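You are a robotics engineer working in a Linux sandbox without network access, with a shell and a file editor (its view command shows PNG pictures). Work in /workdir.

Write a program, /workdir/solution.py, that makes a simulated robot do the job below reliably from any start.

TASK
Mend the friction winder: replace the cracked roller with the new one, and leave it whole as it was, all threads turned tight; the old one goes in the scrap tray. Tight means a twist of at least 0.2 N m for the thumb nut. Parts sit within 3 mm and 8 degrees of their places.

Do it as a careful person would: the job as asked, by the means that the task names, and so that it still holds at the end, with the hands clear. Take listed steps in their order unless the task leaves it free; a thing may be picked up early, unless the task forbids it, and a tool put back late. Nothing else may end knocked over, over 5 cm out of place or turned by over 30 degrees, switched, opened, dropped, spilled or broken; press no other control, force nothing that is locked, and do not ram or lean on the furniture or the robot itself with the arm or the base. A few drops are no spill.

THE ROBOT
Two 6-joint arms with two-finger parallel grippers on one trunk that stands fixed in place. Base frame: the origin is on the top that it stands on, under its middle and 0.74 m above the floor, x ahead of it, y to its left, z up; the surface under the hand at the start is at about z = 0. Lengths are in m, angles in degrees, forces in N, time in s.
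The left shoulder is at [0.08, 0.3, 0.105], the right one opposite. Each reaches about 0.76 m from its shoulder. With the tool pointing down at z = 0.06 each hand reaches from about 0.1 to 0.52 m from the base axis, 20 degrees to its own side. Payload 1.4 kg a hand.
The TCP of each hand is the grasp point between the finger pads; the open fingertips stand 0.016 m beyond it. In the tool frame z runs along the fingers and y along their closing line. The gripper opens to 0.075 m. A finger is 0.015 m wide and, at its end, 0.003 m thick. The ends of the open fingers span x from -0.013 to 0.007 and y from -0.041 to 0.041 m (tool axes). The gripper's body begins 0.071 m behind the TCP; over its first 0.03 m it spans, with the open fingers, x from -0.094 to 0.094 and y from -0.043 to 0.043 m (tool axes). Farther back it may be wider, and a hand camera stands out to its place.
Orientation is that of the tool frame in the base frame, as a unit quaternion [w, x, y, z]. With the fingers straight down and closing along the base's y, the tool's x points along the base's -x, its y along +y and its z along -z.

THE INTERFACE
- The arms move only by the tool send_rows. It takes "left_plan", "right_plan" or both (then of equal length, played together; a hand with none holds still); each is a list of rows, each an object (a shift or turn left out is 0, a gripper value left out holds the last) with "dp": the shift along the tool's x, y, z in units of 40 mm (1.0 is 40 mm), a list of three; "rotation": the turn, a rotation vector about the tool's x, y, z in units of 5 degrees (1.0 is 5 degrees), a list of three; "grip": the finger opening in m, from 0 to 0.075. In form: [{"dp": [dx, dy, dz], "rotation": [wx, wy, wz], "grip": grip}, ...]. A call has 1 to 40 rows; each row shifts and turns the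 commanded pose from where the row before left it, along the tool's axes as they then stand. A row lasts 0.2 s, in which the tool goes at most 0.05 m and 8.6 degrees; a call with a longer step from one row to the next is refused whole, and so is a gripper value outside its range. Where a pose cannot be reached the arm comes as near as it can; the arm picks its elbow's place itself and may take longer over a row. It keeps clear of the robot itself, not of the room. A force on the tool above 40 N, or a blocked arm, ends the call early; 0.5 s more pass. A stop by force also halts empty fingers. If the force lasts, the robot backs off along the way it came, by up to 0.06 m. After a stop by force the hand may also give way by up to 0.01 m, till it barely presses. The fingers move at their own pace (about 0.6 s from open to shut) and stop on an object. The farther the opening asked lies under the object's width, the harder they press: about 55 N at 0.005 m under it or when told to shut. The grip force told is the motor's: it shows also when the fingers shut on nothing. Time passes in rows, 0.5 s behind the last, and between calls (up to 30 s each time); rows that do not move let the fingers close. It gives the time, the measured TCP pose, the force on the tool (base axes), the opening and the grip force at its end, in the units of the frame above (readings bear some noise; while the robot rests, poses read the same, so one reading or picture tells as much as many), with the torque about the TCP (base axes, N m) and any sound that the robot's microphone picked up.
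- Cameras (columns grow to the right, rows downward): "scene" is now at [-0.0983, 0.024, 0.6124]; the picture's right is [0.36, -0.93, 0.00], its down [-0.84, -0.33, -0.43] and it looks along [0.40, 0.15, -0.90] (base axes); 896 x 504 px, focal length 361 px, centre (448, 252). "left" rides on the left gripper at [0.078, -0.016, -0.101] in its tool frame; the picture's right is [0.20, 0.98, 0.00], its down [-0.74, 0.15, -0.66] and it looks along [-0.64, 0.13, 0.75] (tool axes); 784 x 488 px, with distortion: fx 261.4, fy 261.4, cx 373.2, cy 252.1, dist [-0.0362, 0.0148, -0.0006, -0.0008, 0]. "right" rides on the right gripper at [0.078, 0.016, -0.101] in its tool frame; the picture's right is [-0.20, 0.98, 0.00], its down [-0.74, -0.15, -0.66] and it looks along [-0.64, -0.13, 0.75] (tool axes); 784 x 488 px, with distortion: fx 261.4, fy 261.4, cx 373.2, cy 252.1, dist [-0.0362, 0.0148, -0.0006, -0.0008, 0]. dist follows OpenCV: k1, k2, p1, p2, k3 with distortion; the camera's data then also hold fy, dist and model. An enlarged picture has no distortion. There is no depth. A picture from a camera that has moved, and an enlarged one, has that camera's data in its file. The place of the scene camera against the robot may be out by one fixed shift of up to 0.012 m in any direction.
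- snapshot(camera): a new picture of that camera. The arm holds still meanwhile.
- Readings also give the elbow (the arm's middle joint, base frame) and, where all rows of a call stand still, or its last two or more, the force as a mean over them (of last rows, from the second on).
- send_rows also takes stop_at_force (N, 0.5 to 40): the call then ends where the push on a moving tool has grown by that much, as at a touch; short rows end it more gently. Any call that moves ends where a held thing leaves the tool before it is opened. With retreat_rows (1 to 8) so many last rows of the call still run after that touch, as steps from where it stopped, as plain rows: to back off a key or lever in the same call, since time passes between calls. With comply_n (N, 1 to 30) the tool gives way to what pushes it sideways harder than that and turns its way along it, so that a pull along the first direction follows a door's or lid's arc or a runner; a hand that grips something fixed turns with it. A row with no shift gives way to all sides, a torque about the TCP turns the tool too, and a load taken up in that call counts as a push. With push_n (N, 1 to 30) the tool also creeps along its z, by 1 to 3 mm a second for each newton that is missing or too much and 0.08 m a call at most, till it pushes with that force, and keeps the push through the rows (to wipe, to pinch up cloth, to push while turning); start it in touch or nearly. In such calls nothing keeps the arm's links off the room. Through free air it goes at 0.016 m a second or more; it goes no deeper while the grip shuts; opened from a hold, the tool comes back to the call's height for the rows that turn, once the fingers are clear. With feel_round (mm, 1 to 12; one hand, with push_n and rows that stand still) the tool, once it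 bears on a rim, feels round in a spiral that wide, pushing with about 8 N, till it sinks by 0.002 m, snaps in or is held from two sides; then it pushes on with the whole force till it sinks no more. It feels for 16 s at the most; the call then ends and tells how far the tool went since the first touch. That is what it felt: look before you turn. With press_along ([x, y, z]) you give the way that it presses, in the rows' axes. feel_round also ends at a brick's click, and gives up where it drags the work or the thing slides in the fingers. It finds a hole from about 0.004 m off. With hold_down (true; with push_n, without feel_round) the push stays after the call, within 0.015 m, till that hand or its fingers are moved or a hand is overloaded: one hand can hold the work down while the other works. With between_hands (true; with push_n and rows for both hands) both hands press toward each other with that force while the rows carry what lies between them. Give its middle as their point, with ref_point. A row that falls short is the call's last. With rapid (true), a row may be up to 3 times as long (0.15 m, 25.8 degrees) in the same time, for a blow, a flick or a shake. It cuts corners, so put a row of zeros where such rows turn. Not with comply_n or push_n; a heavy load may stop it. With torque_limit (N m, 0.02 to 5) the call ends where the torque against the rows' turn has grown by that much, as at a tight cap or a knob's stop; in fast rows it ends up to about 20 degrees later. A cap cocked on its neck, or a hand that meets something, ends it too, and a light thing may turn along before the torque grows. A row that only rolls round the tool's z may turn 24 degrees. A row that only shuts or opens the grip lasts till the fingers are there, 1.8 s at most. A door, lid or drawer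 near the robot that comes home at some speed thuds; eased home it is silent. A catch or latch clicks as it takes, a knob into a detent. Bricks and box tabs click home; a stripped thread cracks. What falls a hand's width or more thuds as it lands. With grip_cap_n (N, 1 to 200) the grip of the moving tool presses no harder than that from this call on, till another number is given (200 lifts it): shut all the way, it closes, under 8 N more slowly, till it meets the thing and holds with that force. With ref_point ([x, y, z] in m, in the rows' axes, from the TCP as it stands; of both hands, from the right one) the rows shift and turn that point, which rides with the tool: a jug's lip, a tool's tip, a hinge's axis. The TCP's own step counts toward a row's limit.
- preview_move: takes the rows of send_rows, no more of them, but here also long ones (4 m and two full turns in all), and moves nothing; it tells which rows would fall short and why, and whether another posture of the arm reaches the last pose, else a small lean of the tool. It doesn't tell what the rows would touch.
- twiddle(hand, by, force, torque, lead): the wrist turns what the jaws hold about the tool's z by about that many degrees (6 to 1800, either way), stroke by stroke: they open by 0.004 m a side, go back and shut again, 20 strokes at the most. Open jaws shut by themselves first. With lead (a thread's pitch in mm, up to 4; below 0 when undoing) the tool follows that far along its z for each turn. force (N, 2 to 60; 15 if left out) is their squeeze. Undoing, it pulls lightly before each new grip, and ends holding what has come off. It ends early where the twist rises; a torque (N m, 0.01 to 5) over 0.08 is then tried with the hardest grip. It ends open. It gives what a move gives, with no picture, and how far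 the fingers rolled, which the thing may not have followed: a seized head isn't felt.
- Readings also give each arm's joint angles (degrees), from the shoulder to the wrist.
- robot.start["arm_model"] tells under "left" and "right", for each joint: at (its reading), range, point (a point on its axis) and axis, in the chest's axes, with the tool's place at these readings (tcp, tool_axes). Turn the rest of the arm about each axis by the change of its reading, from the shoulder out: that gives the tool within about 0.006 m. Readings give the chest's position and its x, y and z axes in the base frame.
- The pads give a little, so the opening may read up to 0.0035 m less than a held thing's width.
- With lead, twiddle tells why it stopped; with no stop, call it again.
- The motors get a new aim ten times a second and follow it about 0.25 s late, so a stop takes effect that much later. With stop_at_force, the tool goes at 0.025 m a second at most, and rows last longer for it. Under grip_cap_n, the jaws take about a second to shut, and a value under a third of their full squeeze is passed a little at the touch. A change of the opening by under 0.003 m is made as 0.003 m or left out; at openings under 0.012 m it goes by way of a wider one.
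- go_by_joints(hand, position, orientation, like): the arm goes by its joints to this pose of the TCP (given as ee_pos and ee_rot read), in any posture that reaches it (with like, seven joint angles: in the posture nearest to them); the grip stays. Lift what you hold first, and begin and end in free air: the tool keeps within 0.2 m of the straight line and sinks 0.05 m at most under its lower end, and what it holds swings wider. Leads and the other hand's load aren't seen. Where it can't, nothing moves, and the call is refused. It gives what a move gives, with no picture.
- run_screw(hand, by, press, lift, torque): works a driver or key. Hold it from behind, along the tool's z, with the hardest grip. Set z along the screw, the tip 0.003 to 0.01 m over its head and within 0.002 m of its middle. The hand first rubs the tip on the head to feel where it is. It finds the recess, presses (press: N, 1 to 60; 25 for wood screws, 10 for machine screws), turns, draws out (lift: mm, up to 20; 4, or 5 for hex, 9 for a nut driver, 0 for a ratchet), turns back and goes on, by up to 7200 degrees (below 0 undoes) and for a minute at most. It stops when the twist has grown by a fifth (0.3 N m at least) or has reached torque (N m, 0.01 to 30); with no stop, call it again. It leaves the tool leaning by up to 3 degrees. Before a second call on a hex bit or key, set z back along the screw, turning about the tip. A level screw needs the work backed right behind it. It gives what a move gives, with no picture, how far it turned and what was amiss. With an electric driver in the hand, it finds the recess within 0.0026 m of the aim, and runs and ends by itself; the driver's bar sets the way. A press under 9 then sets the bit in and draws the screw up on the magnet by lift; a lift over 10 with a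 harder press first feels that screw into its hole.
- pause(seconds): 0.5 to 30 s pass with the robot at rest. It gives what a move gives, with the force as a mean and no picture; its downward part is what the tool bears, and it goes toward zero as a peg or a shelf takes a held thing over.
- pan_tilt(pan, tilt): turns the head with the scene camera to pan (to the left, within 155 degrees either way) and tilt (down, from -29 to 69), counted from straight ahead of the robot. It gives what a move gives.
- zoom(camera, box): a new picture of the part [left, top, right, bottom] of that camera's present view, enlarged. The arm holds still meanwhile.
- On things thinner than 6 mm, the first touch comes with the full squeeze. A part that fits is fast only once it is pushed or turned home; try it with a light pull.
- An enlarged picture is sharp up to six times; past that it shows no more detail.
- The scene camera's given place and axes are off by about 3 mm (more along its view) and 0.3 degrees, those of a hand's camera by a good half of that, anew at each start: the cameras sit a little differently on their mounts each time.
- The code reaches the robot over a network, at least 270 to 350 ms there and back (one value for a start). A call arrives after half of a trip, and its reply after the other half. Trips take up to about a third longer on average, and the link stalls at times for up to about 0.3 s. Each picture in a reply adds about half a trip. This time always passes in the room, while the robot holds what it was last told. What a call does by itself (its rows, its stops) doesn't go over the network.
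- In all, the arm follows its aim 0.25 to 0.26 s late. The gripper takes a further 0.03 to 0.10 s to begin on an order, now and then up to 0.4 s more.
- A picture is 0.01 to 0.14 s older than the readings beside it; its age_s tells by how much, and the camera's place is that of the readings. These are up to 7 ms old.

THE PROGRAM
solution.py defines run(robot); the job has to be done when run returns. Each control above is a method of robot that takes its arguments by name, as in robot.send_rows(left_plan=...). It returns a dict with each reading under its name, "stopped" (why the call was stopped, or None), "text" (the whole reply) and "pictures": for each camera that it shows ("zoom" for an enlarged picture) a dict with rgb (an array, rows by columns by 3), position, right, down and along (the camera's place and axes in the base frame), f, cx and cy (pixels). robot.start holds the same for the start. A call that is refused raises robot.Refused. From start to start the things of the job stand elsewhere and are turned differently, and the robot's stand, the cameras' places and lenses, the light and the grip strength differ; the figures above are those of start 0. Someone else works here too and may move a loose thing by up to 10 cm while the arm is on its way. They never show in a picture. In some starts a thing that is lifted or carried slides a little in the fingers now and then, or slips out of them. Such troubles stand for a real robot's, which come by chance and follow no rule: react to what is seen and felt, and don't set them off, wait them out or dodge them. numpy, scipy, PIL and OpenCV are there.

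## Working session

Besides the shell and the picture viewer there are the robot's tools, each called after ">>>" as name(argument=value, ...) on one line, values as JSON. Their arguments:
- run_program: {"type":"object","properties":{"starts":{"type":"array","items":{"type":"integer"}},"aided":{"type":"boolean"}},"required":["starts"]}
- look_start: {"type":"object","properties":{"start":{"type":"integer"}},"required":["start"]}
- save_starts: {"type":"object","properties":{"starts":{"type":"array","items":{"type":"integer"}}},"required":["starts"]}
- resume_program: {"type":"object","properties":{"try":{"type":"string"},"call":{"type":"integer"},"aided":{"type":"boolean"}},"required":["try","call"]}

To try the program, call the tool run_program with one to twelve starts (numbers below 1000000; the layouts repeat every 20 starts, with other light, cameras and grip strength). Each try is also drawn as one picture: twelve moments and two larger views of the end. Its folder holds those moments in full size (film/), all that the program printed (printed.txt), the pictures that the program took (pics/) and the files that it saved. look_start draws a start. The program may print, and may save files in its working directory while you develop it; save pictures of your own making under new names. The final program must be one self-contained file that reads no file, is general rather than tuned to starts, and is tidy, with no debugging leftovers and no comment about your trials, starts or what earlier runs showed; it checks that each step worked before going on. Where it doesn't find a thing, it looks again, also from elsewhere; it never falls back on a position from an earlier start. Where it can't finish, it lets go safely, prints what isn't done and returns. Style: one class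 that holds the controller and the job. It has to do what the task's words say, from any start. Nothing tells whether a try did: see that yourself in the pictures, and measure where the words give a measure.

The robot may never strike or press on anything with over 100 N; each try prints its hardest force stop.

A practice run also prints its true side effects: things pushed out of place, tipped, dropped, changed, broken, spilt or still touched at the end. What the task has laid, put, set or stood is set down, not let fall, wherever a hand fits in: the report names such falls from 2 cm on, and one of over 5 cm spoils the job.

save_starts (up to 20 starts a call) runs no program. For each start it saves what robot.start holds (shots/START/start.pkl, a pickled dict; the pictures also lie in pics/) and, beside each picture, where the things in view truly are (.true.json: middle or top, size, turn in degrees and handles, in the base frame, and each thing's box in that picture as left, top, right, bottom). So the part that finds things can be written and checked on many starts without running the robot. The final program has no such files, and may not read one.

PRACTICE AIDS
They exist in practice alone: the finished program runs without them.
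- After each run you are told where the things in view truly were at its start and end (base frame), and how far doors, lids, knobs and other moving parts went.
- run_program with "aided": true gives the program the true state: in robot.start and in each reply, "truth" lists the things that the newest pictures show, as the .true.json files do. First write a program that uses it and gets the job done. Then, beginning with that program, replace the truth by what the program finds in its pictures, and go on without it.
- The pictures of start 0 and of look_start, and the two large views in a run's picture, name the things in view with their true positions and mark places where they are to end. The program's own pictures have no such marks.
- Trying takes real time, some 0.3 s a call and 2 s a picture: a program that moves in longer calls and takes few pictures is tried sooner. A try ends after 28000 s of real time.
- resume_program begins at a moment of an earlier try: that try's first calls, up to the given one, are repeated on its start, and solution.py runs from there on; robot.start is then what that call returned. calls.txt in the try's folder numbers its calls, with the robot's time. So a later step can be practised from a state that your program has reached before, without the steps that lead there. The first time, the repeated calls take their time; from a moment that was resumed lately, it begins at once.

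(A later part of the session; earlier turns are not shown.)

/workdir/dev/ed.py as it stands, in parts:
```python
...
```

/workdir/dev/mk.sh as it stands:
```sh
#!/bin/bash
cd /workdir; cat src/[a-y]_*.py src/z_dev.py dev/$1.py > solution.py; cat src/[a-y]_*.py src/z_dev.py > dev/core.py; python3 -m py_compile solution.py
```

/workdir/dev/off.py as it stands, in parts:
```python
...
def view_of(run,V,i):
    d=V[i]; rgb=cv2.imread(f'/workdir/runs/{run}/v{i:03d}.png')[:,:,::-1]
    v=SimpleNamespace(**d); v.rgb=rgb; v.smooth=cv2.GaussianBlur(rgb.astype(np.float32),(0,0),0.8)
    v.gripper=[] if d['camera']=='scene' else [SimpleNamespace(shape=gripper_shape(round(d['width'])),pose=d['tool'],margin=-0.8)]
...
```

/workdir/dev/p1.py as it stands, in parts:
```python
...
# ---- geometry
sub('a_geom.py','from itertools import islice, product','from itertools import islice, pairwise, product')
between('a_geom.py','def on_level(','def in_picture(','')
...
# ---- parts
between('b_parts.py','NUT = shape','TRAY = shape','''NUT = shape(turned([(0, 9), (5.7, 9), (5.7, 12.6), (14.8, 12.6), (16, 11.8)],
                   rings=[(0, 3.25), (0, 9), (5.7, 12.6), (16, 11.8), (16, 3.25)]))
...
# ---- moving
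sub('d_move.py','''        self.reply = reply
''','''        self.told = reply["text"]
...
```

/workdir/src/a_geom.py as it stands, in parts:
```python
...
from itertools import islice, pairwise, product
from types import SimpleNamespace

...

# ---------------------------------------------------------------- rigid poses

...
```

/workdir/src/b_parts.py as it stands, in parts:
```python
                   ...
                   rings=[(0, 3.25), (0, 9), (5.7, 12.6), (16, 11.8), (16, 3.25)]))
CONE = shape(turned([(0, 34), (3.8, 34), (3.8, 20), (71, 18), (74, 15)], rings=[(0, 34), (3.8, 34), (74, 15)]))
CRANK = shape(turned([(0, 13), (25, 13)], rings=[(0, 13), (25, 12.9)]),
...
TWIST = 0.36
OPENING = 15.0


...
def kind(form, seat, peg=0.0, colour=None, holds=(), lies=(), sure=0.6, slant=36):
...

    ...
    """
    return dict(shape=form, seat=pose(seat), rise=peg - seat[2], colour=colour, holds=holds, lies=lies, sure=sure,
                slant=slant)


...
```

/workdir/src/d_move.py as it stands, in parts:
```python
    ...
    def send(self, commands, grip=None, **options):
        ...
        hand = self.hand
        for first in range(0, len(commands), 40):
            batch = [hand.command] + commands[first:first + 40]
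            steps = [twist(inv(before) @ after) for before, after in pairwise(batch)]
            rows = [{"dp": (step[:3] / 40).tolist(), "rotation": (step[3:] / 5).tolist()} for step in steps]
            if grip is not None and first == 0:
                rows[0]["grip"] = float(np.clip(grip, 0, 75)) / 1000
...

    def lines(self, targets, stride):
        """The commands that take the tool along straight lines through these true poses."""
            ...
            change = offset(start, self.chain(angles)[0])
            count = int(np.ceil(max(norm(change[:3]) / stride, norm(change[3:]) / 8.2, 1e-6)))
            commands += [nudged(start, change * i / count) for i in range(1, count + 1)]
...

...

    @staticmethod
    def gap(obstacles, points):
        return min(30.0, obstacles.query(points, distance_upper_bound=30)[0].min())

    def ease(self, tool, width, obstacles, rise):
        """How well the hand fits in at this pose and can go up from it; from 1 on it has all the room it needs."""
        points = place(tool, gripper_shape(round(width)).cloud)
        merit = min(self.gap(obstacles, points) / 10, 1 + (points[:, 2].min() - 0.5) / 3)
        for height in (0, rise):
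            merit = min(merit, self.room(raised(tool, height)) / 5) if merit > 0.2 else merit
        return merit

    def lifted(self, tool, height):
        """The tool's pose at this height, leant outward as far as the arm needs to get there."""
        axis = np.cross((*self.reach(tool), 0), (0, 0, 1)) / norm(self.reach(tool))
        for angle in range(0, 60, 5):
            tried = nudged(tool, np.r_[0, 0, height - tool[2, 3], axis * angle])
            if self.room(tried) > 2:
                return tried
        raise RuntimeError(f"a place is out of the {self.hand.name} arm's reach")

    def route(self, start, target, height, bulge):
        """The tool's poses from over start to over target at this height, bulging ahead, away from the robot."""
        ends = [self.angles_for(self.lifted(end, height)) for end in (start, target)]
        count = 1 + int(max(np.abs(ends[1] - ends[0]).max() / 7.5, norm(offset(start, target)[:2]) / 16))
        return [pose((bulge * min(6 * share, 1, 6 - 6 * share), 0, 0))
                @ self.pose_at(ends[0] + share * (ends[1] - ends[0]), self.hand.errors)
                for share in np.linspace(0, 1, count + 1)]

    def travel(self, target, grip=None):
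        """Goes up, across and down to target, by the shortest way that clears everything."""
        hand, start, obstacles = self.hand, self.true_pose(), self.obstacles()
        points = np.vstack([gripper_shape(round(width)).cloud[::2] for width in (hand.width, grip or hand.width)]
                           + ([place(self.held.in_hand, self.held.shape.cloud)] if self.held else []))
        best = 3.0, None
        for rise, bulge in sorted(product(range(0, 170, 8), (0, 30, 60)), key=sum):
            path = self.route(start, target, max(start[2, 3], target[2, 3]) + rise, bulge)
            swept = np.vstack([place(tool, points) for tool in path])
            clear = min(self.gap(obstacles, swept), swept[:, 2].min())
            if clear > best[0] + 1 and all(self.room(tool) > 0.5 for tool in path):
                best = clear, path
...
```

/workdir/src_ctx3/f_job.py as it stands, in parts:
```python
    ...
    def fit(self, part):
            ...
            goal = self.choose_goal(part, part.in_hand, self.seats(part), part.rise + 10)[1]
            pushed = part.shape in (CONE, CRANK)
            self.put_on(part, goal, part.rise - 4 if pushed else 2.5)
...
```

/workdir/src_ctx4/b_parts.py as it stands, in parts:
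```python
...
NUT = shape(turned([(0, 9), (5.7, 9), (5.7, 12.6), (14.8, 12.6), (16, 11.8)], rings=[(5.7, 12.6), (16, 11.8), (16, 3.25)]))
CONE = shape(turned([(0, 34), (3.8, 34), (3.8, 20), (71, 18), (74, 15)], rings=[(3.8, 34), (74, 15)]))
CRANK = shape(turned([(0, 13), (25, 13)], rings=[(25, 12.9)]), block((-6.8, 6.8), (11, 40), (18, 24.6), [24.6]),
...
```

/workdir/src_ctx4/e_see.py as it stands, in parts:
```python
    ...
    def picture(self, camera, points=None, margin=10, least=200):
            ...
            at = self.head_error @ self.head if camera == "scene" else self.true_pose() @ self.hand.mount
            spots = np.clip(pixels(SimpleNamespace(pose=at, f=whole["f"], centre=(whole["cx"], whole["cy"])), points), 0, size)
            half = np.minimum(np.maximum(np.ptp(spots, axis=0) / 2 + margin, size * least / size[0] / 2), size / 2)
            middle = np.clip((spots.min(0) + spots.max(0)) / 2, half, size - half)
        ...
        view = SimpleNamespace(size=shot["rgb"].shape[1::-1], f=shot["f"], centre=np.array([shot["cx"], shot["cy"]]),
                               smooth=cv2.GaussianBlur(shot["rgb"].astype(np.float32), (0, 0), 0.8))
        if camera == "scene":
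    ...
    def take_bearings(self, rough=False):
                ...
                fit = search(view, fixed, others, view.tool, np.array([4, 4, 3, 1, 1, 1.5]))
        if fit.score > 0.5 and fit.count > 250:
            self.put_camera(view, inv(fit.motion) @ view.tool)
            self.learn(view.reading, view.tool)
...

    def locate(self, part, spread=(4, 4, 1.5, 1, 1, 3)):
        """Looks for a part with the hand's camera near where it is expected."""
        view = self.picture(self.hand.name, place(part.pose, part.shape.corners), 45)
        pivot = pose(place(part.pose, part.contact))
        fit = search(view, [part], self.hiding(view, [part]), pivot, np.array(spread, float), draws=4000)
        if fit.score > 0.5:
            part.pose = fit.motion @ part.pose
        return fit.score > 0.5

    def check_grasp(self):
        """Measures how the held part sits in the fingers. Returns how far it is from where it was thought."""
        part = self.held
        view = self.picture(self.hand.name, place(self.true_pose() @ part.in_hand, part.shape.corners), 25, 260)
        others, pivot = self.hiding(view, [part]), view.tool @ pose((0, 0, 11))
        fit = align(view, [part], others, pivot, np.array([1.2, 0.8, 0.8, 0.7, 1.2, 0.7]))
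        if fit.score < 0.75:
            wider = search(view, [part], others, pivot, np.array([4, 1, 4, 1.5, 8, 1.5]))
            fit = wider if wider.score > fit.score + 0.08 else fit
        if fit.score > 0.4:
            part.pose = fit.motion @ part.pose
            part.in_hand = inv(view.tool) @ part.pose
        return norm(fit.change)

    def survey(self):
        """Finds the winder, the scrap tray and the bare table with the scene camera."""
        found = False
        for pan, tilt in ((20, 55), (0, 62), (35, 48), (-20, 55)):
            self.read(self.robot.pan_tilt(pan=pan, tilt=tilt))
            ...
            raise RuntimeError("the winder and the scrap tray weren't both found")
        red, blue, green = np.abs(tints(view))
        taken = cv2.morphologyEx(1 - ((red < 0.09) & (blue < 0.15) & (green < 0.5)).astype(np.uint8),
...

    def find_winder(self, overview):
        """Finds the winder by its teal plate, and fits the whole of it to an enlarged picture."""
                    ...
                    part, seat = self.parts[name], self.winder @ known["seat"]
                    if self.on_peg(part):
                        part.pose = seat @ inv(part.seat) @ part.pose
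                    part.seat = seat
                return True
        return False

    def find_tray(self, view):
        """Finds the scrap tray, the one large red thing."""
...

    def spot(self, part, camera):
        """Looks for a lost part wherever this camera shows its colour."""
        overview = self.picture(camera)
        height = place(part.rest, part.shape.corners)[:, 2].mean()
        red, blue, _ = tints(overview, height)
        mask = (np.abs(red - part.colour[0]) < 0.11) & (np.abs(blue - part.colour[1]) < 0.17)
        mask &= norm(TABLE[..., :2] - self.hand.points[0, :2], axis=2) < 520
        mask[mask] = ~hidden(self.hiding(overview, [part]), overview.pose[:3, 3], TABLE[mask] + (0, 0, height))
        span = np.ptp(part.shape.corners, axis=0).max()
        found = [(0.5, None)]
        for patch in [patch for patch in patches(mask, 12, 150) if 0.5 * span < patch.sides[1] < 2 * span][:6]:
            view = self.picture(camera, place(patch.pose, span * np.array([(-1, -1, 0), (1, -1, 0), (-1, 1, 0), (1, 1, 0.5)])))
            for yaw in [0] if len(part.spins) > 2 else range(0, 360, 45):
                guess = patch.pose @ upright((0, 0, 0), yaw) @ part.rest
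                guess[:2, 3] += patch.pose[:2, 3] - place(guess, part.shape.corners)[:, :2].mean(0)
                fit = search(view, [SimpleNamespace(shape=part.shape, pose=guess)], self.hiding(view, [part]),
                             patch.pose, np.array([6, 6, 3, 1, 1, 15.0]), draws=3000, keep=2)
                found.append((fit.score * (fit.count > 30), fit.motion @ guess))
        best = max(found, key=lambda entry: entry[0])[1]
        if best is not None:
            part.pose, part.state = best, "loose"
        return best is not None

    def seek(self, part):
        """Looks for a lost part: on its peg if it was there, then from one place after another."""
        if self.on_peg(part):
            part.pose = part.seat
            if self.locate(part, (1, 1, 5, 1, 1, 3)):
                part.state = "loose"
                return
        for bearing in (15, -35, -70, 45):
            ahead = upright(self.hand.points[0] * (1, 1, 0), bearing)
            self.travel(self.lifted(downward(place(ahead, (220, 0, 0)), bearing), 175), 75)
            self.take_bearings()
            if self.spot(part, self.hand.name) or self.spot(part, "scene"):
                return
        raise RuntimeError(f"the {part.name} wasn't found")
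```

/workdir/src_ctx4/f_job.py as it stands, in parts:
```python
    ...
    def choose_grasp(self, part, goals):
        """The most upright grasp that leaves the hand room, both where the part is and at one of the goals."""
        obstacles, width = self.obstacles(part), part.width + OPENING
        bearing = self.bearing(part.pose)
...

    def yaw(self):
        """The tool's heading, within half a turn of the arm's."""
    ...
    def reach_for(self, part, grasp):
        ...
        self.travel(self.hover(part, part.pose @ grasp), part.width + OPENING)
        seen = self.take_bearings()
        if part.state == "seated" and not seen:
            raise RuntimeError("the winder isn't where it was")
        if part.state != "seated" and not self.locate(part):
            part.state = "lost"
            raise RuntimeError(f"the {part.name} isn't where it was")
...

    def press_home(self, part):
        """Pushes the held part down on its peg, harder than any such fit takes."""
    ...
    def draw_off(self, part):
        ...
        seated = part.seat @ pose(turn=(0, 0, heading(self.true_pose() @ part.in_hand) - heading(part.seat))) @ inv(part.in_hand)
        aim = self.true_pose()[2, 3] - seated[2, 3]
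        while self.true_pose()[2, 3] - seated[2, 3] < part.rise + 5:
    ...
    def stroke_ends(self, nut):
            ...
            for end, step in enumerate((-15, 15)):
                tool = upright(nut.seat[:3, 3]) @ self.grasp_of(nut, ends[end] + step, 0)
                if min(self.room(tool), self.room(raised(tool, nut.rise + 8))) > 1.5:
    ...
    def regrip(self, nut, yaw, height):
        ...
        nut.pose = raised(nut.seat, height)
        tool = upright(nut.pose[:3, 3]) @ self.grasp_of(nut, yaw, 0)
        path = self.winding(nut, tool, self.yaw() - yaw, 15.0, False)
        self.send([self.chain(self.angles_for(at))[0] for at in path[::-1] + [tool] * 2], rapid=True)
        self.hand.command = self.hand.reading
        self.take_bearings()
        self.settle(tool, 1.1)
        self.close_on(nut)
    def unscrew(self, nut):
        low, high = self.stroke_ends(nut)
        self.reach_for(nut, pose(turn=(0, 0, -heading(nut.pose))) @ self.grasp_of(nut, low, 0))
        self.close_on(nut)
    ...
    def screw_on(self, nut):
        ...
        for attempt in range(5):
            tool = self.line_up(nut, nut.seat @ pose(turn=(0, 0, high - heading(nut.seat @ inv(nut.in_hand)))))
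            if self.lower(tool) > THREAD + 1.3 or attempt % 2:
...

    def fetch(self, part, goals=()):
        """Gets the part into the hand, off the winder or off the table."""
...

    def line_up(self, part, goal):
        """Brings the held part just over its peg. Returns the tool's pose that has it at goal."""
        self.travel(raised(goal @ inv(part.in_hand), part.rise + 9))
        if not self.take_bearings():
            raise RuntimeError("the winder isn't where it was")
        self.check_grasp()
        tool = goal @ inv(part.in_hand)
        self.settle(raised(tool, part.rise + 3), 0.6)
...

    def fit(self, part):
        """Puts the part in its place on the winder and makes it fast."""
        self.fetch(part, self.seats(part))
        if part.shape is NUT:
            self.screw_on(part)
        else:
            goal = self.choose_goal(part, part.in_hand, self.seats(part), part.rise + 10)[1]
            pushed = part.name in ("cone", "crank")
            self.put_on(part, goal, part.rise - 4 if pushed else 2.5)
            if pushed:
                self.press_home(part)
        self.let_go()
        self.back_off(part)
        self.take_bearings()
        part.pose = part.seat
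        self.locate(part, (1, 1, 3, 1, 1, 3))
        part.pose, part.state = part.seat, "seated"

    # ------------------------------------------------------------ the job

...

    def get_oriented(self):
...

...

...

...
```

```bash
cd /workdir && cat > dev/p2.py <<'E'
import sys; sys.path.insert(0,'dev')
from ed import *
sub('b_parts.py','''    return dict(shape=form, seat=pose(seat), rise=peg - seat[2], colour=colour, holds=holds, lies=lies, sure=sure,
                slant=slant)''','''    return dict(shape=form, seat=pose(seat), rise=peg - seat[2], colour=colour, holds=holds,
                hold=next(iter(holds), None), lies=lies, sure=sure, slant=slant)''')
sub('e_see.py','''            spots = np.clip(pixels(SimpleNamespace(pose=at, f=whole["f"], centre=(whole["cx"], whole["cy"])), points), 0, size)
''','''            lens = SimpleNamespace(pose=at, f=whole["f"], centre=(whole["cx"], whole["cy"]))
            spots = np.clip(pixels(lens, points), 0, size)
''')
sub('e_see.py','''astype(np.float32), (0, 0), 0.8))''','''astype(np.float32), (0, 0), 0.8), maps={})''')
sub('e_see.py','''        if fit.score > 0.5 and fit.count > 250:
''','''        if fit.score > 0.5 and fit.count > 250 and (rough or norm(fit.change[:3]) < 8):
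''')
between('e_see.py','    def locate(','    def survey(','''    def locate(self, part, spread=(4, 4, 1.5, 1, 1, 3)):
        """Looks for a part with the hand's camera near where it is expected."""
        view = self.picture(self.hand.name, place(part.pose, part.shape.corners), 45)
        pivot = pose(place(part.pose, part.shape.middle))
        fit = search(view, [part], self.hiding(view, [part]), pivot, np.array(spread, float), draws=4000)
        if fit.score > part.sure:
            part.pose = fit.motion @ part.pose
        return fit.score > part.sure

    def check_grasp(self):
        """Measures how the held part sits in the fingers."""
        part = self.held
        view = self.picture(self.hand.name, place(self.true_pose() @ part.in_hand, part.shape.corners), 25, 260)
        others, pivot = self.hiding(view, [part]), view.tool @ pose((0, 0, PAD))
        fit = align(view, [part], others, pivot, np.array([1.2, 0.8, 0.8, 0.7, 1.2, 0.7]))
        if fit.score < max(0.75, part.sure):
            wider = search(view, [part], others, pivot, np.array([max(4, part.shape.span / 18), 1, 4, 1.5, 8, 1.5]))
            fit = wider if wider.score > fit.score + 0.08 else fit
        if fit.score > 0.4:
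            part.pose = fit.motion @ part.pose
            part.in_hand = inv(view.tool) @ part.pose

''')
between('e_see.py','        found = False\n','        red, blue, green = np.abs','''        found = None
        for pan, tilt in ((20, 55), (0, 62), (35, 48), (-20, 55)):
            self.read(self.robot.pan_tilt(pan=pan, tilt=tilt))
            if found is None and (found := self.find_winder("scene")) is not None:
                self.head_error = self.winder @ inv(found) @ self.head_error
            if found is not None and self.find_tray(view := self.picture("scene")):
                break
        else:
            raise RuntimeError("the winder and the scrap tray weren't both found")
''')
between('e_see.py','    def find_winder(','    def find_tray(','''    def find_winder(self, camera):
        """Finds the winder by its teal plate and fits all of it to an enlarged picture. Returns that pose or None."""
        red, blue, _ = tints(self.picture(camera), 12)
        for patch in patches((red < -0.36) & (blue < 0.45), 50, 4000)[:3]:
            unseen = max(BASE.span - patch.sides[1], 0) / 2
            view = self.picture(camera, place(patch.pose, BASE.corners * (1.25 + unseen / 120)))
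            fits = []
            for shift, turn in product((-unseen, 0, unseen) if unseen > 8 else [0], (0, 180)):
                guess = patch.pose @ upright((0, shift, 0), turn)
                things = [SimpleNamespace(shape=part.shape, pose=guess @ KINDS[name]["seat"])
                          for name, part in self.parts.items() if part.state == "seated"]
                fit = search(view, things, view.gripper, guess, np.array([6, 8, 7, 0.3, 0.3, 3]), keep=3)
                fits.append((fit.score, fit.motion @ guess))
            score, found = max(fits, key=first)
            if score > 0.6:
                self.put_winder(upright((*found[:2, 3], 0), heading(found)))
                return found
        return None

    def put_winder(self, at):
        """Notes where the winder stands, and with it the seats and all that is on them."""
        self.winder = at
        for name, known in KINDS.items():
            part, seat = self.parts[name], at @ known["seat"]
            if self.on_peg(part):
                part.pose = seat @ inv(part.seat) @ part.pose
            part.seat = seat

''')
between('e_see.py','    def spot(',None,'''    def spot(self, part, camera):
        """Looks for a part, however it lies, wherever this camera shows its colour."""
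        overview, span = self.picture(camera), part.shape.span
        mask = norm(TABLE[..., :2] - self.hand.points[0, :2], axis=2) < 560
        for tint, (low, high) in zip(tints(overview, 10), part.colour):
            mask &= (tint > low) & (tint < high)
        alike = [other for other in self.hiding(overview, [part]) if getattr(other, "colour", PALE) == part.colour]
        mask[mask] = ~hidden(alike, overview.pose[:3, 3], TABLE[mask] + (0, 0, 10))
        likely = [patch.pose for patch in patches(mask, 12, 100) if 0.4 * span < patch.sides[1] < 2.5 * span]
        best = part.sure - 0.06, None
        for at in sorted(likely, key=lambda at: norm(offset(at, part.pose)[:2]))[:5]:
            view = self.picture(camera, at[:3, 3] + 0.8 * span * np.array(list(product((-1, 1), (-1, 1), (0, 0.3)))))
            best = max(best, self.identify(part, view, raised(at, 10)), key=first)
            if best[0] > part.sure + 0.1:
                break
        if best[1] is not None:
            part.pose = best[1]
        return best[1] is not None

    def identify(self, part, view, seen):
        """The score and the pose of the way of lying that best fits the part, whose colour shows toward seen."""
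        eye = view.pose[:3, 3]
        ray = (eye - seen[:3, 3]) / (eye[2] - seen[2, 3])
        heights = np.arange(0.0, 70.0)
        known = [other for other in self.parts.values() if other.state != "lost" and other is not part]
        floor = heights[hidden(known, eye, eye + np.outer(heights - eye[2], ray))].max(initial=0)
        aside, turn = max(5, part.shape.span / 20), min(12, 800 / part.shape.span)
        fits = []
        for way in part.lies:
            guess = upright((0, 0, 0), heading(seen)) @ way
            middle = place(guess, part.shape.middle)
            centre = eye + (floor + middle[2] - place(guess, part.shape.corners)[:, 2].min() - eye[2]) * ray
            thing = SimpleNamespace(shape=part.shape, pose=pose(centre - middle) @ guess)
            flat = pose(centre), (aside, aside, 3, 1, 1, turn), 0.0
            askew = pose(centre, swing((0, 0, 1), ray)), (aside, aside, 14, turn, turn, turn), 0.05
            for pivot, spread, handicap in (flat, askew):
                fit = search(view, [thing], view.gripper, pivot, np.array(spread, float), draws=3000, keep=2)
                fits.append((fit.score * (fit.count > 40) - handicap, fit.motion @ thing.pose))
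        return max(fits, key=first)

    def look_over(self, at, height):
        """Takes the open hand to where its camera sees this place from above."""
        ahead, obstacles = upright((*self.hand.points[0, :2], 0), self.bearing(at)), self.obstacles()
        reach = np.clip(norm(self.reach(at)), 220, 400)
        tools = [self.lifted(ahead @ downward((reach - back, 0, 0), 0), height + up)
                 for up, back in product((0, 40), (0, 30, 60))]
        self.travel(max(tools, key=lambda tool: self.gap(obstacles, place(tool, gripper_shape(75).cloud))), 75)

    def seek(self, part):
        """Looks for a lost part: on its peg if it was over it, then where it was last, then from other places."""
        last = part.pose
        if norm(offset(last, part.seat)[:2]) < 12:
            part.pose = part.seat
            if self.locate(part, (1, 1, 5, 1, 1, 3)):
                part.state = "loose"
                return
        round_about = [upright(self.hand.points[0], bearing) @ pose((220, 0, 0)) for bearing in (15, -35, -70, 45)]
        for at in [last, None] + round_about:
            if at is None:
                self.withdraw()
            else:
                self.look_over(at, 150)
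            if self.spot(part, "scene" if at is None else self.hand.name):
                self.look_over(part.pose, place(part.pose, part.shape.corners)[:, 2].max() + 80)
                self.take_bearings()
                if self.spot(part, self.hand.name):
                    part.state = "loose"
                    return
            part.pose = last
        raise RuntimeError(f"the {part.name} wasn't found")

''')
sub('a_geom.py','from types import SimpleNamespace','from operator import itemgetter\nfrom types import SimpleNamespace')
sub('a_geom.py','# ---------------------------------------------------------------- rigid poses','first = itemgetter(0)\n\n# ---------------------------------------------------------------- rigid poses')
sub('b_parts.py','OPENING = 15.0\n','OPENING, PAD = 15.0, 11.0\n')
s=open('src/d_move.py').read().replace('for first in range(0, len(commands), 40)','for done in range(0, len(commands), 40)').replace('commands[first:first + 40]','commands[done:done + 40]').replace('and first == 0','and done == 0'); open('src/d_move.py','w').write(s)
# ---- job
between('f_job.py','    @staticmethod\n    def grasp_of','    def yaw(','''    @staticmethod
    def grasp_of(hold, spin, tilt=0):
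        """A tool pose in the part's axes that has the fingertips at the hold's contact point."""
        return downward(hold.contact, spin, hold.tilt + tilt) @ pose((0, 0, -PAD))

    @staticmethod
    def seats(part):
        """The poses in which the part may sit on the winder."""
        turns = range(0, 360, 15) if len(part.holds[0].spins) > 2 else [0]
        return [part.seat @ pose(turn=(0, 0, angle)) for angle in turns]

    @staticmethod
    def handy(part, hold, in_hand):
        """Whether the part, held so, can be put on the winder."""
        return (hold is part.holds[0] and 180 - lean(in_hand) < part.slant
                and norm(place(in_hand, hold.contact) - (0, 0, PAD)) < 8)

    def askew(self, tool):
        """How far the hand is turned away from the arm's own direction."""
        return abs(wrapped(heading(tool) - self.bearing(tool)))

    def grasps(self, part):
        """The ways to take the part as it lies, the handiest first, each as its cost, its hold and the tool's pose."""
        found = []
        for rank, hold in enumerate(part.holds):
            for spin, tilt in product(hold.spins, range(-180, 180, 10)):
                grasp = self.grasp_of(hold, spin, tilt)
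                tool = part.pose @ grasp
                if lean(tool) > 133 and abs(tool[2, 1]) < 0.55:
                    cost = (not self.handy(part, hold, inv(grasp))) + rank / 10 + (tilt / 60) ** 2
                    found.append((cost + self.askew(tool) / 1e4, hold, grasp))
        return sorted(found, key=first)

    def choose_grasp(self, part, goals):
        """The handiest grasp that leaves the hand room, both where the part is and at one of the goals."""
        obstacles, best = self.obstacles(part), (-np.inf, None, None)
        for cost, hold, grasp in self.grasps(part):
            if best[0] >= 1 - cost:
                break
            merit = self.ease(part.pose @ grasp, hold, obstacles, part.rise + 10 if self.on_peg(part) else 15)
            if goals and merit > max(0.2, best[0] + cost) and self.handy(part, hold, inv(grasp)):
                merit = min(merit, self.choose_goal(hold, inv(grasp), goals, obstacles, part.rise + 10)[0])
            if merit > 0.2:
                best = max(best, (min(merit, 1) - cost, hold, grasp), key=first)
        if best[1] is None:
            raise RuntimeError(f"the hand can't get at the {part.name}")
        part.hold = best[1]
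        return best[2]

    def choose_goal(self, hold, in_hand, goals, obstacles, rise):
        """The ease and the pose of the goal at which the hand, holding a part so, is best off."""
        best = -np.inf, None
        for goal in sorted(goals, key=lambda goal: self.askew(goal @ inv(in_hand))):
            best = max(best, (self.ease(goal @ inv(in_hand), hold, obstacles, rise), goal), key=first)
            if best[0] >= 1:
                break
        return best

''')
sub('d_move.py','def ease(self, tool, width, obstacles, rise):','def ease(self, tool, hold, obstacles, rise):')
sub('d_move.py','points = place(tool, gripper_shape(round(width)).cloud)\n        merit','points = place(tool, gripper_shape(round(hold.width + OPENING)).cloud)\n        merit')
s=open('src/f_job.py').read().replace('part.width','part.hold.width').replace('part.contact','part.hold.contact').replace('self.grasp_of(nut, ends[end] + step, 0)','self.grasp_of(nut.hold, ends[end] + step)').replace('self.grasp_of(nut, yaw, 0)','self.grasp_of(nut.hold, yaw)').replace('self.grasp_of(nut, low, 0)','self.grasp_of(nut.hold, low)'); open('src/f_job.py','w').write(s)
between('f_job.py','    def press_home(','        aim = self.true_pose()[2, 3] - seated','''    def press_home(self):
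        """Pushes the held part down on its peg till it has snapped home, or harder than any such fit takes."""
        tool = self.true_pose()
        for depth in range(8, 75, 4):
            snapped = "snap" in self.told
            if self.strain(raised(tool, -depth), stride=2.5) or snapped or self.hand.push > 29:
                break
        self.strain(raised(tool, self.true_pose()[2, 3] - tool[2, 3]))

    def draw_off(self, part):
        """Draws the held part straight up till it is clear of its peg."""
        seated = upright(part.seat[:3, 3], heading(self.true_pose() @ part.in_hand)) @ inv(part.in_hand)
''')
sub('f_job.py','''        self.send([self.chain(self.angles_for(at))[0] for at in path[::-1] + [tool] * 2], rapid=True)
        self.hand.command = self.hand.reading
        self.take_bearings()
''','''        self.arrive(self.send([self.command_for(at) for at in path[::-1] + [tool] * 2], rapid=True))
        self.check_winder()
''')
between('d_move.py','    def lines(self','            count = int(np.ceil(max(norm(change','''    def command_for(self, target):
        """The command that has the tool truly at target."""
        angles = self.angles_for(target)
        if angles is None:
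            raise RuntimeError("a pose is out of the arm's reach")
        return self.chain(angles)[0]

    def lines(self, targets, stride):
        """The commands that take the tool along straight lines through these true poses."""
        commands = [self.hand.command]
        for target in targets:
            start = commands[-1]
            change = offset(start, self.command_for(target))
''')
sub('e_see.py','''    def locate(''','''    def check_winder(self):
        if not self.take_bearings():
            raise RuntimeError("the winder isn't where it was")

    def locate(''')
sub('f_job.py','''        seen = self.take_bearings()
        if part.state == "seated" and not seen:
            raise RuntimeError("the winder isn't where it was")
        if part.state != "seated" and not self.locate(part):
''','''        if self.on_peg(part):
            self.check_winder()
        else:
            self.take_bearings()
        if part.state != "seated" and not self.locate(part):
''')
sub('f_job.py','''        if not self.take_bearings():
            raise RuntimeError("the winder isn't where it was")
        self.check_grasp()
''','''        self.check_winder()
        self.check_grasp()
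''')
sub('f_job.py','''            tool = self.line_up(nut, nut.seat @ pose(turn=(0, 0, high - heading(nut.seat @ inv(nut.in_hand)))))''','''            tool = self.line_up(nut, upright(nut.seat[:3, 3], high - heading(inv(nut.in_hand))))''')
between('f_job.py','    def fetch(','    def line_up(','''    def pick(self, part, goals=()):
        """Gets the part into the hand, off the winder or off the table."""
        if part.state == "lost":
            self.seek(part)
        if part is not self.held:
            on_peg = self.on_peg(part)
            if on_peg and part.shape is NUT:
                self.unscrew(part)
            else:
                self.reach_for(part, self.choose_grasp(part, goals))
                self.close_on(part)
            if on_peg:
                self.draw_off(part)
            else:
                self.move(raised(self.true_pose(), 15), stride=8.0)
        self.check_grasp()

    @staticmethod
    def laid(part):
        """The held part's pose on the table: at rest, or as near to that as the hand can lean."""
        turn = swing((part.hold.rest @ inv(part.in_hand))[:3, 2], (0, 0, -1))
        at = pose(turn=turn * (1 - 45 / max(45, norm(turn)))) @ part.hold.rest
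        fingers = place(at @ inv(part.in_hand), gripper_shape(round(part.hold.width + OPENING)).corners)
        return raised(at, -min(*place(at, part.shape.corners)[:, 2], *(fingers[:, 2] - 0.5)))

    def spots(self, part, obstacles):
        """Places of bare table, the nearest first, each with the poses in which the held part fits there."""
        points = TABLE[::7, ::7][self.bare[::7, ::7] > 24]
        turns = [upright((0, 0, 0), yaw) @ self.laid(part) for yaw in range(0, 360, 15)]
        outline = part.shape.cloud[::4]
        for point in points[np.argsort(norm(points - part.seat[:3, 3], axis=1))]:
            poses = [pose(point) @ turn for turn in turns]
            poses = [at for at in poses if self.bare[cells(place(at, outline))].min() > 14]
            poses = [at for at in poses if self.gap(obstacles, place(at, outline)) > 28]
            if poses:
                yield poses

    def park(self, part):
        """Takes the part and sets it down on bare table."""
        self.pick(part)
        obstacles, best = self.obstacles(), (0.2, None)
        for poses in islice(self.spots(part, obstacles), 120):
            best = max(best, self.choose_goal(part.hold, part.in_hand, poses, obstacles, 30), key=first)
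            if best[0] >= 1:
                break
        if best[1] is None:
            raise RuntimeError(f"there is no place to put the {part.name}")
        self.travel(raised(best[1] @ inv(part.in_hand), 16))
        self.check_grasp()
        self.set_down(part, best[1])

    def set_down(self, part, goal):
        """Lets the held part down till it stands, lets go and looks how it has come to lie."""
        self.move(raised(goal @ inv(part.in_hand), 9), stride=8.0)
        self.settle(raised(goal @ inv(part.in_hand), 7), 2.0)
        if self.lower(goal @ inv(part.in_hand), 4.0) > 8:
            self.bare[norm(TABLE[..., :2] - goal[:2, 3], axis=2) < 60] = 0
            raise RuntimeError(f"something lies where the {part.name} was to go")
        self.let_go()
        part.pose = raised(part.pose, goal[2, 3] - part.pose[2, 3])
        self.back_off(part)
        if lean(goal @ inv(part.hold.rest)) > 3 or not self.locate(part, (3, 3, 0.7, 1, 1, 3)):
            self.spot(part, self.hand.name)

    def in_tray(self, part):
        return part is not self.held and np.abs(place(inv(self.tray.pose) @ part.pose, part.shape.middle)).max() < 48

    def scrap(self, roller):
        """Takes the cracked roller off its pin and lays it in the scrap tray."""
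        if roller.state == "lost":
            self.seek(roller)
        if self.in_tray(roller):
            return
        self.pick(roller)
        tray = self.tray
        for height in (100, 75):
            self.travel(self.lifted(downward(tray.pose[:3, 3], self.bearing(tray.pose)), height))
            if not self.find_tray(self.picture(self.hand.name)):
                tray.state = "lost"
                raise RuntimeError("the scrap tray isn't where it was")
        self.check_grasp()
        goal = self.lifted(downward(tray.pose[:3, 3], self.bearing(tray.pose)), 40) @ roller.in_hand
        goal[:2, 3] += tray.pose[:2, 3] - place(goal, roller.shape.middle)[:2]
        goal[2, 3] += TRAY_FLOOR - place(goal, roller.shape.corners)[:, 2].min()
        self.move(self.lifted(goal @ inv(roller.in_hand), 70))
        self.set_down(roller, goal)
        self.find_tray(self.picture(self.hand.name))
        if not self.in_tray(roller):
            raise RuntimeError("the cracked roller isn't in the scrap tray")

    def fetch(self, part):
        """Gets the part into the hand so that it can go on the winder, setting it down anew till it is righted."""
        for _ in range(5):
            self.pick(part, self.seats(part))
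            if self.handy(part, part.hold, part.in_hand):
                return
            self.park(part)
        raise RuntimeError(f"the {part.name} can't be righted")

''')
between('f_job.py','    def fit(self','    # ------------------------------------------------------------ the job','''    def fit(self, part):
        """Puts the part in its place on the winder and makes it fast."""
        self.fetch(part)
        if part.shape is NUT:
            self.screw_on(part)
        else:
            goal = self.choose_goal(part.hold, part.in_hand, self.seats(part), self.obstacles(), part.rise + 10)[1]
            pushed = part.shape in (CONE, CRANK)
            self.put_on(part, goal, part.rise - 4 if pushed else 2.5)
            if pushed:
                self.press_home()
        self.let_go()
        self.back_off(part)
        self.take_bearings()
        part.pose = raised(part.seat, max(0, part.pose[2, 3] - part.seat[2, 3]))
        self.locate(part, (1, 1, 3, 1, 1, 3))
        if part.pose[2, 3] - part.seat[2, 3] > 2.5:
            raise RuntimeError(f"the {part.name} doesn't sit home")
        part.pose, part.state = part.seat, "seated"

''')
sub('f_job.py','pushed = part.shape in (CONE, CRANK)','pushed = part.name in ("cone", "crank")')
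between('f_job.py','    def get_oriented(',None,'''    def get_oriented(self):
        """Finds the things with the scene camera, then learns the arm's errors from a few looks at the winder."""
        for _ in range(3):
            self.withdraw()
            self.survey()
            self.hand.doubt[6:12, 6:12] += np.diag(ERROR_SPREAD[6:12] ** 2)
            looks = 0
            for shift, turn in (((25, 110), -25), ((0, 60), 10), ((0, 0), -45)):
                self.look_down(shift, turn)
                if self.hand.mount is self.hand.stated_mount:
                    self.find_fingers()
                looks += self.take_bearings(rough=looks < 2)
            if looks >= 2:
                return
        raise RuntimeError("the hand's camera doesn't find the winder")

    def get_free(self):
        """Takes all strain off the hand and lifts it. A part that is still on its peg is left there."""
        self.hand.command = self.hand.aim
        if self.held:
            self.held.pose = self.true_pose() @ self.held.in_hand
            if self.on_peg(self.held):
                self.let_go()
        tool = self.true_pose()
        self.strain(raised(tool, 10), self.lifted(tool, tool[2, 3] + 45), stride=12.0)
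        self.hand.command = self.hand.reading

    def recover(self):
        """Gets the hand free after a mishap and makes sure where the winder stands."""
        self.get_free()
        self.look_down()
        if self.tray.state == "lost" or not (self.take_bearings() or self.find_winder(self.hand.name) is not None):
            self.get_oriented()

    def persist(self, step, part):
        """Does a step, beginning it anew after a mishap."""
        for attempt in range(6):
            try:
                if attempt:
                    self.recover()
                return step(part)
            except (RuntimeError, self.robot.Refused) as trouble:
                print(f"Mishap: {trouble}.")
        raise RuntimeError("the same step failed again and again")

    def prepare(self):
        self.hand = self.hands["right"]
        self.withdraw()
        self.hand = self.hands["left"]
        self.get_oriented()
        self.parts["new roller"].pose = self.winder
''')
sub('z_dev.py',"s.reply['text']","s.told")
sub('z_dev.py',"r = s.reply","r = s.robot.last")
sub('z_dev.py',"('smooth', 'gripper')","('smooth', 'gripper', 'maps')")
sub('z_dev.py',"press_home hold_winder feel","press_home fetch look_over identify feel")
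sub('z_dev.py',"'find_tray', 'spot')","'find_tray')")
sub('z_dev.py',"""        if looks:
""","""        if name == 'identify':
            p = a[0]; sc = np.array([x.score for _, _, x in LOG]).reshape(-1, 2); k = np.argsort(-sc.max(1))[:4]
            say(' ' * s.depth + '-> v%d best %.2f lean %.0f' % (a[1].index, r[0], lean(r[1])), ['%d(l%.0f) %.2f/%.2f' % (i, lean(p.lies[i]), *sc[i]) for i in k], s.against(SimpleNamespace(name=p.name, shape=p.shape, pose=r[1])), '%.0fs' % (time.time() - t0))
            s.views[-1]['what'] = (name, p.name); s.views[-1]['seen'] = a[2]; s.views[-1]['best'] = r
        if looks:
""")
E
python3 dev/p2.py && sed -i 's/v.rgb=rgb;/v.rgb=rgb; v.maps={};/' dev/off.py && dev/mk.sh y6 && python3 dev/lint.py solution.py
```

```text
unknown attrs set() | unused methods {'prepare', 'fit', 'scrap', 'persist'} | unused attrs set()
unused globals {'os', 'run'}
unused args winding ['self']
long lines [1348, 1367, 1378, 1384, 1385, 1398, 1405, 1407, 1409, 1414, 1418, 1428, 1432, 1433, 1436, 1445]
```

```bash
cd /workdir && cat > dev/o1.py <<'E'
import sys,glob,collections; sys.path.insert(0,'dev')
from off import *
def world(v):
    P={}
    for n,(st,po,ih) in v.parts.items():
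        P[n]=SimpleNamespace(**(KINDS[n] if n in KINDS else dict(shape=TRAY,colour=None)),name=n,state=st,pose=po,in_hand=ih)
    m=Mender.__new__(Mender); m.parts=P; return m
if __name__=='__main__':
    R=collections.defaultdict(list)
    for run in sorted(glob.glob('runs/024_*'))[:int(sys.argv[1])]:
        run=run[5:]; V=views(run)
        for i,d in enumerate(V):
            if d.get('what',(0,0))[0] not in ('locate','check_grasp'): continue
            v=view_of(run,V,i); m=world(v); p=m.parts[d['what'][1]]; old=max((f for _,f in d['fits']),key=lambda f:f.score)
            p.pose=old.motion@p.pose
            f=align(v,[p],m.hiding(v,[p]),pose(place(p.pose,p.shape.middle)),np.array([1,1,1,1,1,1.]),blurs=(2.5,1.7,1.2,1,1))
            R[d['what'][0],p.name.split()[-1]].append((old.score,f.score,norm(f.change[:3]),f.change[2]))
    for k,x in sorted(R.items()):
        x=np.array(x); print(k,len(x),'old',np.percentile(x[:,0],[0,10,50]),'new',np.percentile(x[:,1],[0,10,50]),'shift',np.percentile(x[:,2],[50,100]),'dz',x[:,3].mean().round(2))
E
python3 dev/o1.py 12
```

```text
('check_grasp', 'bar') 49 old [0.75 0.8  0.95] new [0.76 0.8  0.95] shift [0.02 1.25] dz -0.02
('check_grasp', 'cone') 46 old [0.78 0.82 0.89] new [0.71 0.77 0.83] shift [0.09 0.51] dz -0.02
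('check_grasp', 'crank') 46 old [0.66 0.69 0.73] new [0.65 0.69 0.73] shift [0.08 0.29] dz -0.02
('check_grasp', 'nut') 91 old [0.44 0.63 0.73] new [0.44 0.61 0.69] shift [0.15 0.48] dz 0.07
('check_grasp', 'roller') 46 old [0.73 0.77 0.85] new [0.72 0.77 0.85] shift [0.01 0.14] dz -0.0
('locate', 'bar') 33 old [0.8  0.95 0.97] new [0.81 0.95 0.97] shift [0.05 0.31] dz 0.06
('locate', 'cone') 34 old [0.67 0.72 0.84] new [0.62 0.67 0.75] shift [0.14 0.46] dz -0.03
('locate', 'crank') 34 old [0.69 0.72 0.78] new [0.7  0.73 0.79] shift [0.09 0.62] dz 0.03
('locate', 'nut') 72 old [0.25 0.59 0.7 ] new [0.23 0.58 0.69] shift [0.08 0.72] dz -0.03
('locate', 'roller') 33 old [0.29 0.8  0.88] new [0.29 0.8  0.88] shift [0.02 1.34] dz -0.02
```

```bash
cd /workdir && cat > dev/o2.py <<'E'
import sys; sys.path.insert(0,'dev')
from o1 import *
import core
run='024_start50'; V=views(run)
print([(i,d['camera'],d.get('what')) for i,d in enumerate(V)][44:60])
for i in (52,55,57):
    v=view_of(run,V,i); m=world(v); p=m.parts['cone-end nut']
    red,blue,_=tints(v,10) if 0 else (None,None,None)
    ray=v.pose[:3,:3]@np.r_[(np.array(v.size)/2-v.centre)/v.f,1]; at=v.pose[:3,3]+ray*(10-v.pose[2,3])/ray[2]
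    if i==52: ray=v.pose[:3,:3]@np.r_[(np.array([465,250])-v.centre)/v.f,1]; at=v.pose[:3,3]+ray*(10-v.pose[2,3])/ray[2]; A=at
    del LOG[:]; t=time.time(); r=m.identify(p,v,pose(A)); sc=np.array([x.score for _,_,x in LOG]).reshape(-1,2)
    print(i,v.size,'%.0f'%v.f,v.pose[:3,3],'best %.2f lean %.0f'%(r[0],lean(r[1])),place(r[1],p.shape.middle),'%.1fs'%(time.time()-t)); print(sc.T)
E
python3 dev/o2.py
```

```text
[(44, 'left', ('take_bearings', None)), (45, 'left', ('take_bearings', None)), (46, 'left', ('take_bearings', None)), (47, 'left', ('check_grasp', 'cone-end nut')), (48, 'left', ('take_bearings', None)), (49, 'left', ('take_bearings', None)), (50, 'left', ('spot', 'cone-end nut')), (51, 'scene', None), (52, 'scene', ('spot', 'cone-end nut')), (53, 'left', ('take_bearings', None)), (54, 'left', None), (55, 'left', ('spot', 'cone-end nut')), (56, 'scene', None), (57, 'scene', ('spot', 'cone-end nut')), (58, 'left', ('take_bearings', None)), (59, 'left', ('spot', 'cone-end nut'))]
52 (896, 504) 1512 [-88.31  24.66 631.38] best 0.75 lean 180 [271.89 -14.36   9.19] 15.2s
[[0.47 0.75 0.57 0.37 0.42 0.41 0.5  0.48 0.61 0.59 0.56 0.63 0.58 0.59 0.43 0.5  0.54 0.54 0.54 0.46 0.46 0.46 0.52 0.52 0.49 0.5 ]
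 [0.62 0.75 0.63 0.56 0.6  0.59 0.59 0.56 0.6  0.64 0.68 0.65 0.68 0.66 0.6  0.55 0.55 0.57 0.55 0.59 0.62 0.64 0.63 0.61 0.61 0.63]]
55 (784, 488) 1004 [156.11 211.18 269.6 ] best 0.59 lean 180 [271.34 -12.78   9.99] 12.7s
[[0.44 0.59 0.25 0.28 0.3  0.36 0.46 0.47 0.4  0.47 0.42 0.46 0.48 0.38 0.44 0.44 0.36 0.39 0.38 0.38 0.43 0.44 0.37 0.38 0.33 0.36]
 [0.57 0.54 0.33 0.33 0.3  0.44 0.43 0.52 0.43 0.45 0.51 0.41 0.42 0.36 0.35 0.4  0.4  0.4  0.45 0.46 0.46 0.58 0.56 0.45 0.39 0.38]]
57 (896, 504) 1512 [-88.31  24.66 631.38] best 0.74 lean 180 [271.93 -14.35   9.11] 12.1s
[[0.44 0.74 0.56 0.36 0.36 0.42 0.5  0.49 0.59 0.58 0.56 0.62 0.56 0.59 0.4  0.51 0.53 0.54 0.55 0.44 0.46 0.44 0.5  0.52 0.49 0.5 ]
 [0.61 0.74 0.63 0.53 0.6  0.59 0.58 0.56 0.57 0.64 0.67 0.68 0.66 0.66 0.59 0.54 0.48 0.57 0.52 0.54 0.58 0.62 0.62 0.6  0.56 0.61]]
```

```bash
cd /workdir && python3 - <<'E'
import sys; sys.path.insert(0,'dev')
from ed import *
sub('b_parts.py','rings=[(0, 34), (3.8, 34), (74, 15)]','rings=[(3.8, 34), (74, 15)]')
E
cat > dev/z1.py <<'E'
# practice only: lets each part fall once in each step, to try the recovery
_strain = Mender.strain
def _falling(s, *targets, stride=4.0, **options):
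    if getattr(s, 'armed', 0) and s.held and stride == 30.0:
        s.armed = 0; cmds = s.lines(targets, stride); k = int(s.rng.integers(1, max(2, len(cmds) - 1)))
        s.send(cmds[:k]); c = s.hand.command; big = s.held.name == 'bar'
        turn = s.rng.uniform(-1, 1, 3) * ((6, 6, 15) if big else (15, 30, 20)); up = raised(c, 12)
        end = up @ pose(turn=turn); s.send([up] + [nudged(up, offset(up, end) * i / 5) for i in range(1, 6)])
        way = np.r_[s.rng.uniform(-9, 9, 2), 0, 0, 0, 0]; c = s.hand.command
        say('INJECT', s.held.name, s.true_pose()[:3, 3].round(0))
        s.send([nudged(c, way * i) for i in (1, 2, 3)], s.held.hold.width + 14)
        s.send([s.hand.command] * 3); s.send([raised(s.hand.command, 15)] * 2, 0)
        return 'not dropped'
    return _strain(s, *targets, stride=stride, **options)
Dev.strain = _falling
def body(m):
    m.rng = np.random.default_rng(int(m.robot.start['pictures']['scene']['rgb'].sum()) % 100000)
    m.prepare(); m.checkpoint('cal')
    steps=[(m.park,n) for n in ('cone','crank','crank-end nut','cone-end nut','bar')]+[(m.scrap,'cracked roller')]+[(m.fit,n) for n in ('new roller','bar','cone-end nut','crank-end nut','crank','cone')]
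    for i,(step,n) in enumerate(steps):
        m.armed = 1
        m.persist(step,m.parts[n]); m.checkpoint('%02d'%i)
    m.look_down(); m.take_bearings(); m.withdraw()
E
dev/mk.sh z1
```

```text
(no output)
```

>>> run_program(starts=[0,3], aided=true)

```text
start 0: the program crashed; ended at 0 s after 0 calls; force stops 0; side effects: none; picture: runs/025_start0/film.png
truly, at the start (base frame, m): drive wheel middle [0.27, 0.17, 0.04], turned -90.0 degrees; new roller middle [0.205, 0.355, 0.015], turned -102.0 degrees; bridge bar middle [0.27, 0.14, 0.044], turned -90.0 degrees; thumb nut middle [0.27, 0.242, 0.056], turned -90.0 degrees; thumb nut middle [0.27, 0.038, 0.056], turned -90.0 degrees; winder crank middle [0.27, 0.184, 0.077], turned -90.0 degrees; yarn cone middle [0.27, 0.096, 0.086], turned -90.0 degrees; winder scrap top [0.236, -0.122, 0.004], turned -67.0 degrees; yellow t-shirt middle [0.428, -0.386, 0.032], its own corners (two of the hem, then the upper outer ends) [[0.349, -0.39, 0.001], [0.421, -0.382, 0.001], [0.477, -0.484, 0.001], [0.373, -0.309, 0.001]], the middle of its top edge [0.512, -0.408, 0.005], 20% lying open; leaflet middle [0.53, 0.368, 0.133], turned -90.0 degrees; winder base middle [0.27, 0.14, 0.032], turned -90.0 degrees; spares tray middle [0.205, 0.355, 0.006], turned -102.0 degrees; scrap tray middle [0.236, -0.122, 0.014], turned -67.0 degrees
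truly, at the end (base frame, m): drive wheel middle [0.27, 0.17, 0.04], turned -90.0 degrees; new roller middle [0.205, 0.355, 0.015], turned -102.0 degrees; bridge bar middle [0.27, 0.14, 0.044], turned -90.0 degrees; thumb nut middle [0.27, 0.242, 0.056], turned -90.0 degrees; thumb nut middle [0.27, 0.038, 0.056], turned -90.0 degrees; winder crank middle [0.27, 0.184, 0.077], turned -90.0 degrees; yarn cone middle [0.27, 0.096, 0.086], turned -90.0 degrees; winder scrap top [0.236, -0.122, 0.004], turned -67.0 degrees; yellow t-shirt middle [0.428, -0.386, 0.032], its own corners (two of the hem, then the upper outer ends) [[0.349, -0.39, 0.001], [0.421, -0.382, 0.001], [0.477, -0.484, 0.001], [0.373, -0.309, 0.001]], the middle of its top edge [0.512, -0.408, 0.005], 20% lying open; leaflet middle [0.53, 0.368, 0.133], turned -90.0 degrees; winder base middle [0.27, 0.14, 0.032], turned -90.0 degrees; spares tray middle [0.205, 0.355, 0.006], turned -102.0 degrees; scrap tray middle [0.236, -0.122, 0.014], turned -67.0 degrees
Traceback (most recent call last):
KeyError: 'run'

start 3: the program crashed; ended at 0 s after 0 calls; force stops 0; side effects: new tee is still touched; picture: runs/025_start3/film.png
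truly, at the start (base frame, m): drive wheel middle [0.22, 0.17, 0.04], turned -90.0 degrees; new roller middle [0.212, 0.363, 0.015], turned -103.0 degrees; bridge bar middle [0.22, 0.14, 0.044], turned -90.0 degrees; thumb nut middle [0.22, 0.242, 0.056], turned -90.0 degrees; thumb nut middle [0.22, 0.038, 0.056], turned -90.0 degrees; winder crank middle [0.22, 0.184, 0.077], turned -90.0 degrees; yarn cone middle [0.22, 0.096, 0.086], turned -90.0 degrees; winder scrap top [0.217, -0.115, 0.004], turned -98.0 degrees; yellow t-shirt middle [0.378, -0.386, 0.032], its own corners (two of the hem, then the upper outer ends) [[0.299, -0.39, 0.001], [0.371, -0.382, 0.001], [0.427, -0.484, 0.001], [0.323, -0.309, 0.001]], the middle of its top edge [0.462, -0.408, 0.005], 20% lying open; leaflet middle [0.53, 0.299, 0.133], turned -96.0 degrees; spares tray middle [0.212, 0.363, 0.006], turned -103.0 degrees; winder base middle [0.22, 0.14, 0.032], turned -90.0 degrees; scrap tray middle [0.217, -0.115, 0.014], turned -98.0 degrees; mini skein middle [0.81, -0.3, 0.037], turned -70.0 degrees
truly, at the end (base frame, m): drive wheel middle [0.22, 0.17, 0.04], turned -90.0 degrees; new roller middle [0.212, 0.363, 0.015], turned -103.0 degrees; bridge bar middle [0.22, 0.14, 0.044], turned -90.0 degrees; thumb nut middle [0.22, 0.242, 0.056], turned -90.0 degrees; thumb nut middle [0.22, 0.038, 0.056], turned -90.0 degrees; winder crank middle [0.22, 0.184, 0.077], turned -90.0 degrees; yarn cone middle [0.22, 0.096, 0.086], turned -90.0 degrees; winder scrap top [0.217, -0.115, 0.004], turned -98.0 degrees; yellow t-shirt middle [0.378, -0.386, 0.032], its own corners (two of the hem, then the upper outer ends) [[0.299, -0.39, 0.001], [0.371, -0.382, 0.001], [0.427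, -0.484, 0.001], [0.323, -0.309, 0.001]], the middle of its top edge [0.462, -0.408, 0.005], 20% lying open; leaflet middle [0.53, 0.299, 0.133], turned -96.0 degrees; spares tray middle [0.212, 0.363, 0.006], turned -103.0 degrees; winder base middle [0.22, 0.14, 0.032], turned -90.0 degrees; scrap tray middle [0.217, -0.115, 0.014], turned -98.0 degrees; mini skein middle [0.81, -0.3, 0.037], turned -70.0 degrees
Traceback (most recent call last):
KeyError: 'run'
```

```bash
cd /workdir && wc -l solution.py runs/025_start0/solution.py; grep -n "^def run" solution.py runs/025_start0/solution.py; tail -3 runs/025_start0/solution.py | cut -c1-150
```

```text
  1460 solution.py
  1460 runs/025_start0/solution.py
  2920 total
        m.armed = 1
        m.persist(step,m.parts[n]); m.checkpoint('%02d'%i)
    m.look_down(); m.take_bearings(); m.withdraw()
```

```bash
cd /workdir && grep -n "def run\|development only" solution.py src/*.py dev/core.py; tail -5 src/z_dev.py | cut -c1-200; sed -n 1,5p dev/z1.py; grep -n -A3 "def prepare" solution.py | head
```

```text
solution.py:1344:# ======== development only
src/z_dev.py:3:# ======== development only
dev/core.py:1344:# ======== development only
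            if s.views: s.views[-1]['fits'] = [(n, x) for n, i, x in LOG]; s.views[-1]['what'] = (name, part and part.name)
        return r
    setattr(Dev, name, g)
for _n in ('take_bearings locate check_grasp find_fingers find_winder find_tray survey reach_for draw_off unscrew screw_on tighten park scrap set_down put_on fit lower comes_off recover seek spot pres
    if hasattr(Mender, _n): _trace(_n)
# practice only: lets each part fall once in each step, to try the recovery
_strain = Mender.strain
def _falling(s, *targets, stride=4.0, **options):
    if getattr(s, 'armed', 0) and s.held and stride == 30.0:
        s.armed = 0; cmds = s.lines(targets, stride); k = int(s.rng.integers(1, max(2, len(cmds) - 1)))
1336:    def prepare(self):
1337-        self.hand = self.hands["right"]
1338-        self.withdraw()
1339-        self.hand = self.hands["left"]
```

```bash
cd /workdir && head -5 dev/y6.py >> dev/z1.py && tail -6 dev/z1.py && dev/mk.sh z1 && grep -c "^def run" solution.py
```

```text
    m.look_down(); m.take_bearings(); m.withdraw()
def run(robot):
    m=Dev(robot)
    try: body(m)
    except Exception: say(traceback.format_exc()); print(traceback.format_exc()[-300:])
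    finally: m.dump()
1
```

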